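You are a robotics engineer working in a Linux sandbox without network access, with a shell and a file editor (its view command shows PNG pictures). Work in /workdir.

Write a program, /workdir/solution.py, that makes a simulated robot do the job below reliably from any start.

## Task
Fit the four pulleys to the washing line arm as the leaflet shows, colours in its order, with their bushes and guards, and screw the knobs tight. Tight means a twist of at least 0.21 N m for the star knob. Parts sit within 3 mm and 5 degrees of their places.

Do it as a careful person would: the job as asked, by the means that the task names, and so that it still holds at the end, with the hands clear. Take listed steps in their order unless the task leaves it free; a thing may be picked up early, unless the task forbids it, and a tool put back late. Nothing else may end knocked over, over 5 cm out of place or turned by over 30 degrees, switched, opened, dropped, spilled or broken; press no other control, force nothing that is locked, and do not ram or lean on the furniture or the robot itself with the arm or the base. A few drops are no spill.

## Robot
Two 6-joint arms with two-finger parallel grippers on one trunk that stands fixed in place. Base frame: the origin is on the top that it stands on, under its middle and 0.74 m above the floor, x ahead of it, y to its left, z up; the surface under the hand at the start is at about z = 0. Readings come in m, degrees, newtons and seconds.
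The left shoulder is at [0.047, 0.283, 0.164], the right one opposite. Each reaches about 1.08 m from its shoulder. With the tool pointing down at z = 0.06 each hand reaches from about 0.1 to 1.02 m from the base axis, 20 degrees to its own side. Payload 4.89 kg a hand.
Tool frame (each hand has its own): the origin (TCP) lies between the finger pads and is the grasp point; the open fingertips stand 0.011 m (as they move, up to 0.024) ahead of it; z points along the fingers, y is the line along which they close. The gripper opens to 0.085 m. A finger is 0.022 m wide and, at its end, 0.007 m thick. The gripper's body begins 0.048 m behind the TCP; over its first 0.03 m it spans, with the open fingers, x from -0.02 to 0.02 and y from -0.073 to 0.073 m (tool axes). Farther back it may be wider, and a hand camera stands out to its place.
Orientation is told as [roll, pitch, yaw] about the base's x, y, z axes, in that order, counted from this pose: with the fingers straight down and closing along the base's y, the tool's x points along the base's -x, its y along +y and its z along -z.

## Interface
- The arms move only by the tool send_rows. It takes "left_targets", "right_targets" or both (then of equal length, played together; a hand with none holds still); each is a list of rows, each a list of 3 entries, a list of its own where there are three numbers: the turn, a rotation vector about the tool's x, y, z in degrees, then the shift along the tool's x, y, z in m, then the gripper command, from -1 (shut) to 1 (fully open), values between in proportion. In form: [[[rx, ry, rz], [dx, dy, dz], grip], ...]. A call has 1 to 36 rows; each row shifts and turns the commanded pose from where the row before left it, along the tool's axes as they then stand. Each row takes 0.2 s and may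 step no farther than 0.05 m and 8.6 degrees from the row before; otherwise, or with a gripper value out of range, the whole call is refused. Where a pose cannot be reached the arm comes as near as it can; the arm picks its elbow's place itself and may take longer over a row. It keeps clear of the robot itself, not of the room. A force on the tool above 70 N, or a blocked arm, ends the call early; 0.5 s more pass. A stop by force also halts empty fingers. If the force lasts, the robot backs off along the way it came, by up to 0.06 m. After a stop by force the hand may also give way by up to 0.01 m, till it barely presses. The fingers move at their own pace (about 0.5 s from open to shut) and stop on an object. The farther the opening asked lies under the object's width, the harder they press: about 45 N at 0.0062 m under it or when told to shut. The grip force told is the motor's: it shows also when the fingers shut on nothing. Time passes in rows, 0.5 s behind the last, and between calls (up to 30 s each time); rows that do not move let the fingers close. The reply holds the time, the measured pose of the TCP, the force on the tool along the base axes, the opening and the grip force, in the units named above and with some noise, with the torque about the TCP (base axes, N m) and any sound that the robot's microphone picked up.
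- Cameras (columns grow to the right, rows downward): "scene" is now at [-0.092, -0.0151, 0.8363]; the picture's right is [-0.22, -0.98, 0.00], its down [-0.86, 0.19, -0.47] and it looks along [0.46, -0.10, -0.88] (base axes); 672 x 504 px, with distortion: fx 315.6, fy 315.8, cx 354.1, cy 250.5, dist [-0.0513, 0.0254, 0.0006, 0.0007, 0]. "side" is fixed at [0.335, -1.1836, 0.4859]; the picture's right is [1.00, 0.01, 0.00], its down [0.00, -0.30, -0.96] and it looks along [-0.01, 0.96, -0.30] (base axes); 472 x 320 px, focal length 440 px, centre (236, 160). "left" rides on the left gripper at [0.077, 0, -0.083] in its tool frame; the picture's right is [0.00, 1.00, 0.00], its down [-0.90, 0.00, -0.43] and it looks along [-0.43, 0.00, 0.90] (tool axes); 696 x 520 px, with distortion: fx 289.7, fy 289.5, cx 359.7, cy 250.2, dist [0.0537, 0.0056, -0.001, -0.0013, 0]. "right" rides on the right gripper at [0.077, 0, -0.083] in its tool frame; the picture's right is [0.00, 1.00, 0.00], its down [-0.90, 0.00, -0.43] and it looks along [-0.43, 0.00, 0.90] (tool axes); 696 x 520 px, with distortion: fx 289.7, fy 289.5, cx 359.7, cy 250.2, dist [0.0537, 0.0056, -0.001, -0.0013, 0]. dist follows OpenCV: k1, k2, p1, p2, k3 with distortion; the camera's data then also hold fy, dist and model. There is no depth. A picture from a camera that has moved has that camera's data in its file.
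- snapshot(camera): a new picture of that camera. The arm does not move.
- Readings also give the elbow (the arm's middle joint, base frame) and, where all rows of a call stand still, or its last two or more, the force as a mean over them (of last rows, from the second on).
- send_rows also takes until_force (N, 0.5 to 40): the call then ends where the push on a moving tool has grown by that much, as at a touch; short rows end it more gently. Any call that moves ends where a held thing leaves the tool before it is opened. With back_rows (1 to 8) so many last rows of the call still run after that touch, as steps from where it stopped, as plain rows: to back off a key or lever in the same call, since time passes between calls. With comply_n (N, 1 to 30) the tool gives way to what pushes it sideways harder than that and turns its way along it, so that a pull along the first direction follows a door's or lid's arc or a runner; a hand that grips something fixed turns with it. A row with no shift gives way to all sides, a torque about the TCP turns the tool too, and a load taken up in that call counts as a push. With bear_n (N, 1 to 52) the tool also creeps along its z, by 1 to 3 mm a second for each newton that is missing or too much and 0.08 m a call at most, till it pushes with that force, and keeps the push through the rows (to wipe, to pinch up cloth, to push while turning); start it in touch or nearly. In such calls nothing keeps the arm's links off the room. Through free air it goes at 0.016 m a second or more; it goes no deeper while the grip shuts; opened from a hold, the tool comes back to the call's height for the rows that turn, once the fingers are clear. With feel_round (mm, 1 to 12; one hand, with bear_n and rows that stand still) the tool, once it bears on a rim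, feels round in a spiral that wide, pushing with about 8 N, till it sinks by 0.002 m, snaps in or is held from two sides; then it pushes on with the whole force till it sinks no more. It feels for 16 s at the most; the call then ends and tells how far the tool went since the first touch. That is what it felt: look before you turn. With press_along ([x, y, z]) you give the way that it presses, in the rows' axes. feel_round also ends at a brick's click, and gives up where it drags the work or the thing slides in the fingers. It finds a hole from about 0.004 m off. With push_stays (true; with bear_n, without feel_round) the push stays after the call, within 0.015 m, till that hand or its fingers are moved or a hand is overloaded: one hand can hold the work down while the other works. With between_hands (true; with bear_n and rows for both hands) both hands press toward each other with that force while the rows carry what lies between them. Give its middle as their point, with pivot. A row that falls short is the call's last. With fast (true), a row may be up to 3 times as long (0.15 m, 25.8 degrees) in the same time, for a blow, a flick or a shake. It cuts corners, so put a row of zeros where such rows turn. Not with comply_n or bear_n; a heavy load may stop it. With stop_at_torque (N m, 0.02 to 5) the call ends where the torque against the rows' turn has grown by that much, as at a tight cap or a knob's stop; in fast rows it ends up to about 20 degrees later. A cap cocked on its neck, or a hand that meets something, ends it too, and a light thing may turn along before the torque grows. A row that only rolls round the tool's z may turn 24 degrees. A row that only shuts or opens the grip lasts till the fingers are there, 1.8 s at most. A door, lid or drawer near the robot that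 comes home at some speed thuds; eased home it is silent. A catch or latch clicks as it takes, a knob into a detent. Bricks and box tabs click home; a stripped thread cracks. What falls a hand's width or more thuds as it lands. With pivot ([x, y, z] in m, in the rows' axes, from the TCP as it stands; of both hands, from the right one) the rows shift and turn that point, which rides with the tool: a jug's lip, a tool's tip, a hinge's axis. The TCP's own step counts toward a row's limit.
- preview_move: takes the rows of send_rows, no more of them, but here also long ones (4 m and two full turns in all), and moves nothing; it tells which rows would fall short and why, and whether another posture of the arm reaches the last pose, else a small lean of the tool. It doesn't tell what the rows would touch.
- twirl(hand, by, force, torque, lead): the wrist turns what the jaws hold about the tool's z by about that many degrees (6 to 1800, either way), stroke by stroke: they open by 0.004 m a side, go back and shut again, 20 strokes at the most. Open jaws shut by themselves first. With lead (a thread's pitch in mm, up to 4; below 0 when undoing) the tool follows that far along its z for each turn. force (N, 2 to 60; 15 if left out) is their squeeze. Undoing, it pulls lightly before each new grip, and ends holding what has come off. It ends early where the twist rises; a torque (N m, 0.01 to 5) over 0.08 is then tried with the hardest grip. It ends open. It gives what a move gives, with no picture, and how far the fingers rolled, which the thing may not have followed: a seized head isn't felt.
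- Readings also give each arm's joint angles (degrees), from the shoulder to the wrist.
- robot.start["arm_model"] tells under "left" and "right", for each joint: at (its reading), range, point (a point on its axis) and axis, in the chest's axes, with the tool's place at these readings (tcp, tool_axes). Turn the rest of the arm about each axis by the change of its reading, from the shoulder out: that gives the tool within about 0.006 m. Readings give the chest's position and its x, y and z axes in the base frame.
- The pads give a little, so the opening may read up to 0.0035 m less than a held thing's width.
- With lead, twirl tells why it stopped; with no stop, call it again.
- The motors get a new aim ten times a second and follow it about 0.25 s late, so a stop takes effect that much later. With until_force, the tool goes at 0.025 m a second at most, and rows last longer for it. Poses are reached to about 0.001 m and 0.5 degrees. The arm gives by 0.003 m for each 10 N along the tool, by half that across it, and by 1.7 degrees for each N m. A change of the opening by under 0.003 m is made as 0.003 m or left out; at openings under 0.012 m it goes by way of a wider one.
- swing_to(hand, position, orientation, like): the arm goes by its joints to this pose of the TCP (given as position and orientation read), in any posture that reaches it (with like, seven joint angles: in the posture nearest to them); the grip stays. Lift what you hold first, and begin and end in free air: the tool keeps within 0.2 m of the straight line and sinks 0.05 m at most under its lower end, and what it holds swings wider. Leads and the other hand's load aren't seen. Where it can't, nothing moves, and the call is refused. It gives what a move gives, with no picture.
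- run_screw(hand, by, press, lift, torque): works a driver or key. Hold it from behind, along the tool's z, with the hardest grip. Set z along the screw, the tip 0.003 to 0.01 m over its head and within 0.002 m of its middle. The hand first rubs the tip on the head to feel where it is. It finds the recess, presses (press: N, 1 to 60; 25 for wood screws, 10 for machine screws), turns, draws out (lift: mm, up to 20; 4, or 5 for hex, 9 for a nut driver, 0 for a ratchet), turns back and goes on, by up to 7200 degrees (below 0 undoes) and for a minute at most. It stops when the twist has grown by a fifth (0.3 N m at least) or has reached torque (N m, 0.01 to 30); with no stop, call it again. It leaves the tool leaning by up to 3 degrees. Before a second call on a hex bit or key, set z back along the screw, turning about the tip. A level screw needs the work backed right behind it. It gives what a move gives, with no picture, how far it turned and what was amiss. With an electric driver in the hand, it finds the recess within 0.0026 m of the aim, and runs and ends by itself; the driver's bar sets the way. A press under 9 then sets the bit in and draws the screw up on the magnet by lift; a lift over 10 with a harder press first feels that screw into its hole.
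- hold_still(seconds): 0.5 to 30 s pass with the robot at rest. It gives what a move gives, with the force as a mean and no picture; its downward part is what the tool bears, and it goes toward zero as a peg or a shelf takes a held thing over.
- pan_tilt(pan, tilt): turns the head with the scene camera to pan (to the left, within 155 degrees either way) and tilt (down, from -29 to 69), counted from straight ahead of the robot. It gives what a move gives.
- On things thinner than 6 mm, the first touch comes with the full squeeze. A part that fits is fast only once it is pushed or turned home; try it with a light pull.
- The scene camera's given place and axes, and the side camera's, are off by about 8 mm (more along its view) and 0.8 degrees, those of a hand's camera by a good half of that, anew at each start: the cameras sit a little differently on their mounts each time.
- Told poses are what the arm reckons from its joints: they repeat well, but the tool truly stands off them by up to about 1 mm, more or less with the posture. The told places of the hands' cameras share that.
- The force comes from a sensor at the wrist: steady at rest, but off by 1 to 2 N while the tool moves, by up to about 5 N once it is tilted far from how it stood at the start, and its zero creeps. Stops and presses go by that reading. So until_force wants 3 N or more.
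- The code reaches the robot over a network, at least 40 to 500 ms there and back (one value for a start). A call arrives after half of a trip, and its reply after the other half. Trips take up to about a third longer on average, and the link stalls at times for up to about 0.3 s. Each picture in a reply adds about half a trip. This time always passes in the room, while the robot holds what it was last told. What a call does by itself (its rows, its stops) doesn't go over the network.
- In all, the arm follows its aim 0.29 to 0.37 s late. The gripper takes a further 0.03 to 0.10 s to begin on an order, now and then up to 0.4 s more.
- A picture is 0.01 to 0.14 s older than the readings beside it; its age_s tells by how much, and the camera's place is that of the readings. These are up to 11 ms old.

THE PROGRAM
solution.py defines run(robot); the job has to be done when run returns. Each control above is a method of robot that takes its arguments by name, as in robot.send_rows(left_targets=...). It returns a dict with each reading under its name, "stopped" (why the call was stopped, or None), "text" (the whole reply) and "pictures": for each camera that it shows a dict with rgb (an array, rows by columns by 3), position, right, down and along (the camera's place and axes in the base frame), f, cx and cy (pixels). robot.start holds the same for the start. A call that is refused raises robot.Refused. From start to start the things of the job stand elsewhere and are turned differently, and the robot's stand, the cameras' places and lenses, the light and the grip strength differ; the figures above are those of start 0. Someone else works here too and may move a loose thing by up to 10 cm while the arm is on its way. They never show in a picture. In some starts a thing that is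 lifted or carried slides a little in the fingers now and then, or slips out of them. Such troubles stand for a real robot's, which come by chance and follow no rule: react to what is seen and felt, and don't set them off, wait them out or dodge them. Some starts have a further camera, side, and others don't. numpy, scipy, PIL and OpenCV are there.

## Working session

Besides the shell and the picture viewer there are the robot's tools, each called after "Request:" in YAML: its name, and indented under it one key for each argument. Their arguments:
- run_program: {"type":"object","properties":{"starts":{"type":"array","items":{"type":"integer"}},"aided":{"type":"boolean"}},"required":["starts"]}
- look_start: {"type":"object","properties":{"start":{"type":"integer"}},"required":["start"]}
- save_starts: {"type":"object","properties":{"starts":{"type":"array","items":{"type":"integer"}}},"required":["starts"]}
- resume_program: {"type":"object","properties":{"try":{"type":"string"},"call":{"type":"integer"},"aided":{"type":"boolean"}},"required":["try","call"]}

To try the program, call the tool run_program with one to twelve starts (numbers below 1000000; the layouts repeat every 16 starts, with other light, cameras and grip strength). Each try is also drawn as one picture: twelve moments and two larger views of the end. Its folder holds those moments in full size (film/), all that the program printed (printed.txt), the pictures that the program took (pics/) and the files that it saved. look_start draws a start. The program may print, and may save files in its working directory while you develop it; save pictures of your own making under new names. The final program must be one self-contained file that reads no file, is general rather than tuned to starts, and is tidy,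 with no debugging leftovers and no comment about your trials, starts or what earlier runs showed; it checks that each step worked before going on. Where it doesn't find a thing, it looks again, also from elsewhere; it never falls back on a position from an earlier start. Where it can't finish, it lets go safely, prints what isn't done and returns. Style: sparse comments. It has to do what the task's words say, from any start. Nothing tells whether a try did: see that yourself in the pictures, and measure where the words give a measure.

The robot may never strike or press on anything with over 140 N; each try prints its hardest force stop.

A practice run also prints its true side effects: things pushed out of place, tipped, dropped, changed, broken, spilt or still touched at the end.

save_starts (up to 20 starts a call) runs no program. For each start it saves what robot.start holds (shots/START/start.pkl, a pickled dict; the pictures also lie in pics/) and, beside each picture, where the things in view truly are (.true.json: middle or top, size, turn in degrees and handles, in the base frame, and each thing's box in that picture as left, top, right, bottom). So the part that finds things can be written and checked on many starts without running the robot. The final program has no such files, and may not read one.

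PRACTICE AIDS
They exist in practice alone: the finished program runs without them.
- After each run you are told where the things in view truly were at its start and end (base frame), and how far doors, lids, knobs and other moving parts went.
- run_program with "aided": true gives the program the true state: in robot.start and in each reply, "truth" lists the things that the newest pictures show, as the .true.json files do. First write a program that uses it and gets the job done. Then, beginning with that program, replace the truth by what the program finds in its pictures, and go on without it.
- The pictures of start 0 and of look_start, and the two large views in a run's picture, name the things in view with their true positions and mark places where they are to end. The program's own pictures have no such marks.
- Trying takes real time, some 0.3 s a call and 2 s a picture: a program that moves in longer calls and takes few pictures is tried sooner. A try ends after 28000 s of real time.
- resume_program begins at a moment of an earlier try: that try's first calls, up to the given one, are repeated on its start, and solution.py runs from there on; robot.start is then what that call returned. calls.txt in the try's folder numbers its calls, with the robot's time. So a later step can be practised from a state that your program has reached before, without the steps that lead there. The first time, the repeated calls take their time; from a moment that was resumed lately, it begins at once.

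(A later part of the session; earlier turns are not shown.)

```bash
cd /workdir && cat ed.py && cat dev.py && cat exp6.py
```

```text
def sub(name,*pairs):
    import glob
    p=glob.glob(f'/workdir/src/{name}*.py')[0]; s=open(p).read()
    for a,b in zip(pairs[::2],pairs[1::2]):
        assert s.count(a)==1,(s.count(a),a)
        s=s.replace(a,b)
    open(p,'w').write(s)


import sys, pickle, time, traceback
class Spy:
    """development only: logs calls and keeps pictures"""
    def __init__(s, robot):
        s.r = robot; s.start = robot.start; s.Refused = robot.Refused; s.pics = []; s.n = 0; s.last = robot.start
    def __getattr__(s, name):
        def call(**kw):
            rep = getattr(s.r, name)(**kw)
            if name == 'preview_move':
                'every row' in rep['text'] or print('   prev', rep['text'][30:130].replace(chr(10), ' ')); return rep
            s.n += 1
            if name == 'snapshot':
                c = kw['camera']; p = dict(rep['pictures'][c]); p['rgb'] = cv2.imencode('.png', p['rgb'])[1]
                s.pics.append(dict(cam=c, pic=p, truth=rep.get('truth'), n=s.n, last={k: v for k, v in s.last.items() if k not in ('pictures', 'truth', 'text')}))
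                print('  #%d pic %d %s' % (s.n, len(s.pics) - 1, c)); return rep
            s.last = rep
            h = kw.get('hand') or ('left' if 'left_targets' in kw else 'right')
            extra = {k: v for k, v in rep.items() if not k.startswith(('left', 'right', 'chest', 'head', 'stopped ')) and k not in ('text', 't', 'truth', 'pictures') and v is not None}
            if 'stopped' in extra: extra['stopped'] = extra['stopped'].split('; the comm')[0].replace('the force on the tool changed by as much as was asked', 'touch').replace('stopped in ', '').replace(' (%s hand)' % h, '')
            opts = {k: v for k, v in kw.items() if not k.endswith('targets') and k != 'hand'}
            print('  #%d %.0fs %s %s' % (s.n, rep['t'], name[:5], h[0]), opts or '', np.round(np.array(rep[h + '_position']) * 1000, 1).tolist(), rep[h + '_orientation'], 'F', rep[h + '_force'], 'Mz', rep[h + '_moment'][2], 'w%.1f' % (rep[h + '_grip_width'] * 1000), rep[h + '_grasp_force'], extra or '')
            return rep
        return call
_rooms, _spy = [], []
def _fmt(v):
    if isinstance(v, Part): return '%s(%.0f,%.0f%s%s)' % (v.name, v.xy[0] * 1000, v.xy[1] * 1000, '|%.2f' % v.score if v.score < 1 else '', '' if v.standing and not v.foot[2] else ' z%.0f tilt %.0f' % (v.foot[2] * 1000, np.degrees(np.arccos(v.axis[2]))))
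    if isinstance(v, Hand): return v.name
    if isinstance(v, Shape): return [k for k in SHAPES if SHAPES[k] is v][0]
    if isinstance(v, View): return 'view'
    if isinstance(v, np.ndarray):
        v = v.ravel().astype(float)
        if len(v) == 6: v = np.r_[v[:3] * 1000, v[3:]]
        elif len(v) == 9: return 'R'
        else: v = v * 1000
        return '[' + ' '.join('%.1f' % x for x in v) + ']'
    if isinstance(v, (list, tuple)): return '(' + ', '.join(map(_fmt, v)) + ')'
    if isinstance(v, (float, np.floating)): return '%.4g' % v
    return str(v)
def _trace(cls, name, before=False):
    if not hasattr(cls, name): return
    f = getattr(cls, name)
    def g(self, *a, **k):
        if before: print('>', name, _fmt(a))
        r = f(self, *a, **k)
        if not before: print(' =', name, _fmt(r))
        if name == 'choose': _rooms.append((_spy[0].n, pickle.dumps((self.room.studs, self.room.leaflet, self.room.left_wall, self.room.stacks, [(p.name, p.xy, p.score) for p in self.room.loose]))))
        if name == 'measure_studs': print(' = mount', _fmt(self.hand.mount * [1, 1, 1, 57.3, 57.3, 57.3]), _fmt(self.hand.studs))
        return r
    setattr(cls, name, g)
for _n in ('fit', 'put_down', 'slip_on', 'screw', 'measure_studs', 'recover', 'retake'): _trace(Job, _n, True)
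for _n in ('choose', 'take', 'examine'): _trace(Job, _n)
for _n in ('rise', 'swing'): _trace(RingFit, _n)
_fa = find_attitude
def find_attitude(views, part, room):
    r = _fa(views, part, room); print(' = attitude', part.name, len(views), _fmt(r[0]), 'tilt %.0f score %.2f' % (np.degrees(np.arccos(r[1][2])), r[2])); return r
_count = [0]
def _init(self, *a):
    _count[0] += 1
    if _count[0] > _MAX: raise RuntimeError('too many setbacks: %s' % (a,))
    Exception.__init__(self, *a)
Setback.__init__ = _init
_MAX = 45
_run = run
def run(robot):
    out = sys.stdout; sys.stdout = open('log.txt', 'w', buffering=1); spy = Spy(robot); t = time.time(); _spy.append(spy)
    try:
        _run(spy)
        print('end %.0fs' % spy.last['t'], file=out)
        T = spy.snapshot(camera='scene').get('truth') or []
        print('z', [round(t['centre'][2] * 1000) for t in T], 'tilts', [t['tilt'] for t in T if t['tilt'] > 1], file=out)
    except Exception:
        traceback.print_exc(file=sys.stdout); print(traceback.format_exc()[-300:], file=out)
    finally:
        print('real %.0f cpu %.0f' % (time.time() - t, time.process_time()))
        pickle.dump(_rooms, open('rooms.pkl', 'wb')); pickle.dump(spy.pics, open('pics.pkl', 'wb')); sys.stdout.close(); sys.stdout = out
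        print(''.join(l[:60].rstrip() + '\n' for l in open('log.txt') if l[0] not in ' >T')[-130:])


TRIES = 6
_check, _fit, _state = Job.check_load, Job.fit, {}
def _dropping(self):
    hand = self.hand
    if _state.pop('drop', False):
        rnd = _state['rnd']; name = hand.load.name
        xy = self.room.studs.mean(0) + rnd.uniform((-0.04, -0.16), (0.04, 0.17))
        self.go(pose(at(xy, CARRY_HEIGHT)), settle=2)
        hand.grip(hand.width + 0.012); hand.move([], settle=6); hand.grip(0)
        T = [t for c in (hand.name, 'scene') for t in self.robot.snapshot(camera=c)['truth'] if name in t['name']]
        print('DROP', name, np.round((xy - self.room.studs[0]) * 1000).tolist(), sorted({(*np.round((np.array(t['centre']) - at(self.room.studs[0], 0)) * 1000).astype(int).tolist(), t['tilt']) for t in T}))
        raise Setback('dropped')
    _check(self)
def _fitting(self, name, stud):
    _state.setdefault('rnd', np.random.default_rng(int(self.robot.start['pictures']['scene']['f'] * 1000)))
    if (name, stud) in _state: return False
    _state[name, stud] = 1
    _state['drop'] = stud == 3 or (stud == 1 and name in COLOURS) or (stud == 2 and len(self.room.stacks[3]) < len(self.room.stacks[2]))
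    r = _fit(self, name, stud); print('FIT', name, stud, r); return r
Job.check_load, Job.fit = _dropping, _fitting
```

```bash
cd /workdir && cat src/a_view.py src/b1_find.py src/c_hand.py
```

```text
"""Fits bushes, pulleys, guards and star knobs to the washing line arm."""
import itertools
from typing import NamedTuple

import cv2
import numpy as np
from scipy.ndimage import map_coordinates
from scipy.optimize import least_squares
from scipy.spatial.transform import Rotation as Rot

UP = np.array([0.0, 0.0, 1.0])
BAR_TOP, STUD_TOP, STUD_RADIUS, STUD_PITCH = 0.02, 0.066, 0.00375, 0.09
STUD_STEPS = STUD_PITCH * np.array([1.5, 0.5, -0.5, -1.5])


class Shape(NamedTuple):
    radius: float
    height: float
    held: float  # width between the pads
    tips: float  # height of the fingertips over the part's foot
    seat: float  # height of its foot once it is on the stud
    rings: tuple  # round edges seen from above: (radius, height)
    drums: tuple  # its body, the widest piece first: (radius, lower end, upper end)

    def rest(self, axis):
        """The height of the foot when the part touches the table with its axis this way."""
        return max(r * np.hypot(*axis[:2]) - h * axis[2] for r, *ends in self.drums for h in ends)


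BUSH = Shape(0.013, 0.022, 0.0135, 0.006, 0.0198, ((0.0042, 0.0218), (0.0068, 0.0215), (0.013, 0.0015)),
             ((0.013, 0.0, 0.002), (0.007, 0.002, 0.022)))
PULLEY = Shape(0.026, 0.017, 0.0515, 0.002, 0.0222, ((0.0072, 0.0161), (0.0259, 0.0166)),
               ((0.026, 0.0, 0.017),))
GUARD = Shape(0.0295, 0.016, 0.021, 0.0079, 0.037, ((0.0043, 0.0159), (0.0109, 0.0156), (0.0295, 0.0064)),
              ((0.0295, 0.0, 0.0064), (0.0109, 0.0064, 0.016)))
KNOB = Shape(0.016, 0.019, 0.03, 0.005, 0.0605, ((0.004, 0.0191), (0.0133, 0.0191)),
             ((0.0145, 0.0055, 0.019), (0.0095, 0.0, 0.0055)))
SHAPES = {"bush": BUSH, "guard": GUARD, "knob": KNOB, "red": PULLEY, "green": PULLEY, "blue": PULLEY, "yellow": PULLEY}


def unit(v):
    return np.asarray(v, float) / np.linalg.norm(v)


def at(xy, z):
    return np.array([xy[0], xy[1], z], float)


def heading(angle):
    return np.stack([np.cos(angle), np.sin(angle), np.zeros_like(angle)], -1)


def apart(a, b):
    return float(np.hypot(a[0] - b[0], a[1] - b[1]))


def vertex(a, b, c):
    """Offset of the peak of the parabola through three samples."""
    return 0.5 * (a - c) / np.minimum(a + c - 2 * b, -1e-9)


class View:
    """A picture with its camera; mount corrects the told place and turn."""

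    def __init__(self, pic, mount=np.zeros(6), hidden=None):
        self.hidden = hidden
        self.rgb = np.ascontiguousarray(pic["rgb"], np.float32)
        self.told_p = np.array(pic["position"], float)
        self.told_R = Rot.from_matrix(np.array([pic["right"], pic["down"], pic["along"]]).T).as_matrix()
        self.K = np.array([[pic["f"], 0, pic["cx"]], [0, pic.get("fy", pic["f"]), pic["cy"]], [0, 0, 1.0]])
        self.dist = np.array(pic.get("dist", np.zeros(5)), float)
        self.remount(mount)

    def remount(self, mount):
        self.p = self.told_p + self.told_R @ mount[:3]
        self.R = self.told_R @ Rot.from_rotvec(mount[3:]).as_matrix()

    def project(self, points):
        q = (np.asarray(points) - self.p) @ self.R
        depth = np.maximum(q[..., 2], 1e-3)
        x, y = np.clip(q[..., 0] / depth, -2, 2), np.clip(q[..., 1] / depth, -2, 2)
        k1, k2, p1, p2, k3 = self.dist
        r2 = x * x + y * y
        k = 1 + r2 * (k1 + r2 * (k2 + r2 * k3))
        u = x * k + 2 * p1 * x * y + p2 * (r2 + 2 * x * x)
        v = y * k + p1 * (r2 + 2 * y * y) + 2 * p2 * x * y
        return np.stack([u * self.K[0, 0] + self.K[0, 2], v * self.K[1, 1] + self.K[1, 2]], -1)

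    def rays(self, uv):
        uv = np.asarray(uv, float).reshape(-1, 1, 2)
        n = cv2.undistortPointsIter(uv, self.K, self.dist, None, None, (3, 30, 1e-9)).reshape(-1, 2)
        return np.c_[n, np.ones(len(n))]

    def land(self, rays, z):
        d = rays @ self.R.T
        return self.p + d * ((z - self.p[2]) / d[:, 2])[:, None]

    def sample(self, points):
        """The colours at a grid of points, and which of them the picture shows."""
        uv = self.project(points).astype(np.float32)
        img = cv2.remap(self.rgb, uv[..., 0], uv[..., 1], cv2.INTER_CUBIC, borderMode=cv2.BORDER_REPLICATE)
        shown = (uv > 2).all(-1) & (uv < np.array(self.rgb.shape[1::-1]) - 3).all(-1)
        if self.hidden:
            shown &= ~self.hidden(self.p, points)
        return img.clip(0, 255), shown

    def plan(self, corner, shape, z, res):
        """The plane at height z seen from above (rows along x)."""
        x, y = np.meshgrid(corner[0] + res * np.arange(shape[0]), corner[1] + res * np.arange(shape[1]), indexing="ij")
        return self.sample(np.dstack([x, y, np.full_like(x, z)]))


# ---------------------------------------------------------------- finding things

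COLOURS = ("red", "green", "blue", "yellow")
AREA_CORNER, AREA_SIZE = np.array([-0.1, -0.85]), np.array([1.0, 1.7])
LEAFLET_WIDTH, LEAFLET_HEIGHT, LEAFLET_LEAN = 0.42, 0.297, np.radians(35)


def tones(img):
    """Log brightness, log red/green and log green/blue."""
    r, g, b = np.moveaxis(np.log(img + 12.0), -1, 0)
    return np.stack([(r + g) / 2, r - g, g - b], -1).astype(np.float32)


def wood_tone(t, valid):
    warm = valid & (t[..., 1] > 0.05) & (t[..., 2] > 0.22) & (t[..., 2] < 0.9) & (t[..., 0] > 4.2)
    return np.median(t[warm if warm.sum() > 50 else valid], axis=0)


def wood_in(view):
    t = tones(view.rgb[::4, ::4])
    return wood_tone(t, np.ones(t.shape[:2], bool))


def closed(mask, size):
    disc = cv2.getStructuringElement(cv2.MORPH_ELLIPSE, (int(size) | 1,) * 2)
    return cv2.morphologyEx(mask.astype(np.float32), cv2.MORPH_CLOSE, disc)


def materials(t, wood):
    """Masks of what each pixel may show, judged against the wood."""
    light, rg, gb = np.moveaxis(t - wood, -1, 0)
    blue = (rg < -0.36) & (gb < -0.5) & (rg + gb < -1.0)
    green = (rg < -0.45) & (gb > -0.35)
    grey = (rg < 0.2) & ~blue & ~green
    masks = {
        "red": (rg > 0.4) & (gb < 0.1),
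        "green": green,
        "blue": blue,
        "yellow": (gb > 0.22) & (rg < 0.4) & (rg > -0.4),
        "guard": grey & (rg + gb < -0.25) & (light > -0.7),
        "knob": grey & (rg + gb < -0.15) & (light < -0.5),
    }
    masks["wood"] = ~np.any(list(masks.values()), axis=0)
    masks["bush"] = masks["yellow"]
    return masks


class Part:
    """A loose part; its score is 1 once a hand's camera has measured it."""

    def __init__(self, name, xy, score):
        self.name, self.shape, self.score, self.lobe = name, SHAPES[name], score, None
        self.place(at(xy, 0))

    def place(self, foot, axis=UP):
        self.foot, self.axis = foot, axis
        self.xy = (foot + self.shape.height / 2 * axis)[:2]
        self.top = foot[2] + self.shape.rest(-axis)
        self.standing = axis is UP
        self.width = self.shape.held if self.standing else 2 * self.shape.drums[0][0]


class TableMap:
    """One picture as a map of materials on the table."""

    def __init__(self, view, z=0.01, res=0.002, corner=AREA_CORNER, size=AREA_SIZE):
        self.view, self.res, self.corner = view, res, np.asarray(corner)
        img, self.valid = view.plan(corner, np.round(np.asarray(size) / res).astype(int), z, res)
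        t = tones(cv2.GaussianBlur(img, (0, 0), 0.7))
        self.wood = wood_tone(t, self.valid)
        self.masks = {k: (m & self.valid).astype(np.float32) for k, m in materials(t, self.wood).items()}
        self.masks["bush"] = closed(self.masks["bush"], 5)  # bridges the glint on the brass

    def cell(self, xy):
        ij = np.round((np.asarray(xy)[:2] - self.corner) / self.res).astype(int)
        return tuple(np.clip(ij, 0, np.array(self.valid.shape) - 1))

    def bare(self, xy):
        i, j = self.cell(xy)
        return self.masks["wood"][max(i - 4, 0):i + 5, max(j - 4, 0):j + 5].mean() > 0.7

    def share(self, name, region, reach, angle=0.0):
        """For each cell, the share of a material in a region (a test on x, y) round it."""
        n = int(reach / self.res) + 1
        x, y = np.mgrid[-n:n + 1, -n:n + 1] * self.res
        c, s = np.cos(angle), np.sin(angle)
        kernel = region(c * x + s * y, c * y - s * x).astype(np.float32)
        return cv2.filter2D(self.masks[name], -1, kernel / kernel.sum(), borderType=cv2.BORDER_CONSTANT)

    def ring(self, name, inner, outer):
        return self.share(name, lambda x, y: (np.hypot(x, y) >= inner) & (np.hypot(x, y) <= outer), outer)

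    def parts(self, brass="bush"):
        """Whatever looks like a loose part; brass names what a small yellow patch is taken for."""
        found = []
        for name in COLOURS + ("guard", "knob", "bush"):
            r = SHAPES[name].radius
            fill = self.ring(name, 0.2 * r, 0.95 * r)
            halo = self.ring(name, 1.15 * r + 0.005, 1.15 * r + 0.013)
            wood = self.ring("wood", 1.15 * r + 0.005, 1.15 * r + 0.013)
            score = cv2.GaussianBlur(fill - halo, (0, 0), 0.002 / self.res)
            top = score == cv2.dilate(score, np.ones((int(r / self.res) * 2 + 1,) * 2, np.uint8))
            for ij in np.argwhere(top & (score > 0.4) & (wood > 0.35)):
                value = min(score[tuple(ij)], 0.25 + 0.75 * wood[tuple(ij)])
                found.append(Part(brass if name == "bush" else name, self.corner + ij * self.res, min(float(value), 0.99)))
        kept = []
        for part in sorted(found, key=lambda p: -p.score):
            if all(apart(part.xy, other.xy) > max(part.shape.radius, other.shape.radius) for other in kept):
                kept.append(part)
        return kept

    def best_fit(self, terms, angles):
        """Place, angle and score where the weighted shares (weight, material, region) sum highest."""
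        best = (None, 0.0, -1.0)
        for angle in np.radians(angles):
            score = sum(w * self.share(name, region, 0.26, angle) for w, name, region in terms)
            if score.max() > best[2]:
                ij = np.unravel_index(score.argmax(), score.shape)
                best = (self.corner + np.array(ij) * self.res, angle, float(score.max()))
        return best

    def fit(self, terms):
        rough = np.degrees(self.best_fit(terms, np.arange(-42, 43, 6))[1])
        return self.best_fit(terms, rough + np.arange(-4, 4.1, 1))

    def bar(self):
        return self.fit([(0.5, "guard", lambda x, y: (abs(x) < 0.017) & (abs(y) < 0.195)),
                         (0.4, "wood", lambda x, y: (abs(abs(x) - 0.035) < 0.012) & (abs(y) < 0.17)),
                         (0.1, "wood", lambda x, y: (abs(x) < 0.017) & (abs(abs(y) - 0.225) < 0.02))])

    def leaflet(self):
        """The middle of the leaflet's lower edge."""
        half = LEAFLET_WIDTH / 2
        return self.fit([(0.2, "guard", lambda x, y: (abs(x - 0.015) < 0.015) & (abs(y) < half)),
                         (0.3, "guard", lambda x, y: (abs(x - 0.1) < 0.05) & (abs(y) < half - 0.04)),
                         (0.35, "wood", lambda x, y: (abs(x + 0.015) < 0.015) & (abs(y) < half)),
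                         (0.15, "wood", lambda x, y: (abs(x - 0.015) < 0.015) & (abs(abs(y) - half - 0.02) < 0.02))])

    def left_edge(self):
        """The y at which the table top ends on the left."""
        rows = slice(self.cell((0.35, 0))[0], self.cell((0.65, 0))[0])
        first = self.cell((0, 0.47))[1]
        wooden = cv2.blur(self.masks["wood"][rows], (3, 1)).mean(0)[first:] > 0.4
        return 0.47 + self.res * np.argmin(np.r_[wooden, False])


# ---------------------------------------------------------------- moving

FULL_OPEN, FINGER_HALF = 0.085, 0.011
CAMERA_AT = np.array([0.077, 0.0, -0.083])
FAST, SLOW, CREEP = 0.045, 0.012, 0.003  # metres a row
MOST_ROWS = 36


def axes(angles):
    return Rot.from_euler("xyz", angles, degrees=True).as_matrix() @ np.diag([-1.0, 1.0, -1.0])


def pose(p, yaw=0.0, pitch=0.0, roll=0.0):
    return np.array([p[0], p[1], p[2], roll, pitch, yaw], float)


def shifted(q, d):
    return np.r_[q[:3] + d, q[3:]]


def tip_reach(width):
    """How far the fingertips stand ahead of the TCP at this opening."""
    return np.sqrt(0.05715 ** 2 - (width / 2 - 0.006) ** 2) - 0.033


class Load(NamedTuple):
    """A held part, with its foot and axis in the tool's frame."""
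    name: str
    foot: np.ndarray
    axis: np.ndarray


class Hand:
    """One arm. A pose is (x, y, z, roll, pitch, yaw); a path is a list of (pose, step)."""

    def __init__(self, robot, name):
        self.robot, self.name = robot, name
        self.base = np.add(robot.start["arm_model"][name]["point"][0], robot.start["chest position"])
        self.side = np.sign(self.base[1])
        self.parked = pose((0.42, 0.3 * self.side, 0.55))
        self.mount = np.zeros(6)
        self.studs = self.load = None
        self.opening = FULL_OPEN
        self.aim = np.r_[robot.start[name + "_position"], robot.start[name + "_orientation"]]
        self.read(robot.start)

    def read(self, reply, follow=False):
        self.reply = reply
        self.now = np.r_[reply[self.name + "_position"], reply[self.name + "_orientation"]]
        joints = reply[self.name + "_joint angles"]
        self.now[5] += 360 * np.round((self.side * (joints[6] - joints[0]) - self.now[5]) / 360)
        self.width = reply[self.name + "_grip_width"]
        off = abs(self.now - self.aim)
        arrived = not reply["stopped"] and off[:3].max() < 0.008 and off[3:].max() < 2.5
        if follow or not arrived:
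            self.aim = np.r_[self.now[:3], (self.now if follow or off[3:].max() > 1 else self.aim)[3:]]
        return arrived

    def steps(self, path, turn=8.0):
        poses = [self.aim]
        for goal, step in path:
            change = goal - poses[-1]
            n = int(np.ceil(max(1, np.linalg.norm(change[:3]) / step, abs(change[3:]).sum() / turn)))
            poses.extend(np.linspace(poses[-1], goal, n + 1)[1:])
        return poses[1:]

    def targets(self, poses):
        rows, grip = [], float(np.clip(2 * self.opening / FULL_OPEN - 1, -1, 1))
        for last, q in zip([self.aim] + poses, poses):
            R = axes(last[3:])
            spin = Rot.from_matrix(R.T @ axes(q[3:])).as_rotvec(degrees=True)
            rows.append([spin.tolist(), (R.T @ (q[:3] - last[:3])).tolist(), grip])
        return {self.name + "_targets": rows}

    def can(self, path):
        poses = self.steps(path)
        poses = poses[::-(len(poses) // MOST_ROWS + 1)][::-1]
        return "every row is in reach" in self.robot.preview_move(**self.targets(poses))["text"]

    def move(self, path, opening=None, settle=0, turn=8.0, **options):
        """Plays the path; tells whether the tool got to its end."""
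        if opening is not None:
            self.opening = opening
        end = path[-1][0] if path else self.aim
        poses = self.steps(list(path) + [(end, FAST)] * settle, turn)
        while poses:
            batch, poses = poses[:MOST_ROWS], poses[MOST_ROWS:]
            reply = self.robot.send_rows(**self.targets(batch), **options)
            self.aim = batch[-1]
            if not self.read(reply, follow="bear_n" in options):
                return False
        return True

    def grip(self, opening):
        self.move([], opening, settle=1)
        return self.width

    def release(self, gap):
        self.load = None
        self.grip(min(self.width + gap, FULL_OPEN))

    def roll(self, yaw, opening, lead=0.0, **options):
        """Sets the fingers, then rolls the upright tool to this yaw along a thread of this lead."""
        end = shifted(np.r_[self.aim[:5], yaw], lead * (yaw - self.aim[5]) / 360 * UP)
        return self.move([(self.aim, FAST), (end, FAST)], opening, turn=23.5, **options)

    def holds(self):
        return self.load is not None and self.width > 0.005

    def to_tool(self, point):
        return (point - self.now[:3]) @ axes(self.now[3:])

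    def from_tool(self, point):
        return self.now[:3] + axes(self.now[3:]) @ point

    def look(self):
        pic = dict(self.robot.snapshot(camera=self.name)["pictures"][self.name])
        pic["position"] = self.from_tool(CAMERA_AT)
        tcp, R, width = self.now[:3], axes(self.now[3:]), self.width

        def behind_fingers(eye, points):
            start, ray = (eye - tcp) @ R, (points - eye) @ R
            share = (0.013 - start[0]) / np.minimum(ray[..., 0], -1e-6)
            y, z = abs(start[1] + share * ray[..., 1]), start[2] + share * ray[..., 2]
            depth = tip_reach(width) + 0.004 - z
            gap = (y < 0.33 * width - 0.004) & (z > -0.03)
            return (share < 1) & (depth > 0) & (y < width / 2 + 0.014 + 0.8 * depth) & ~gap

        return View(pic, self.mount, behind_fingers)
```

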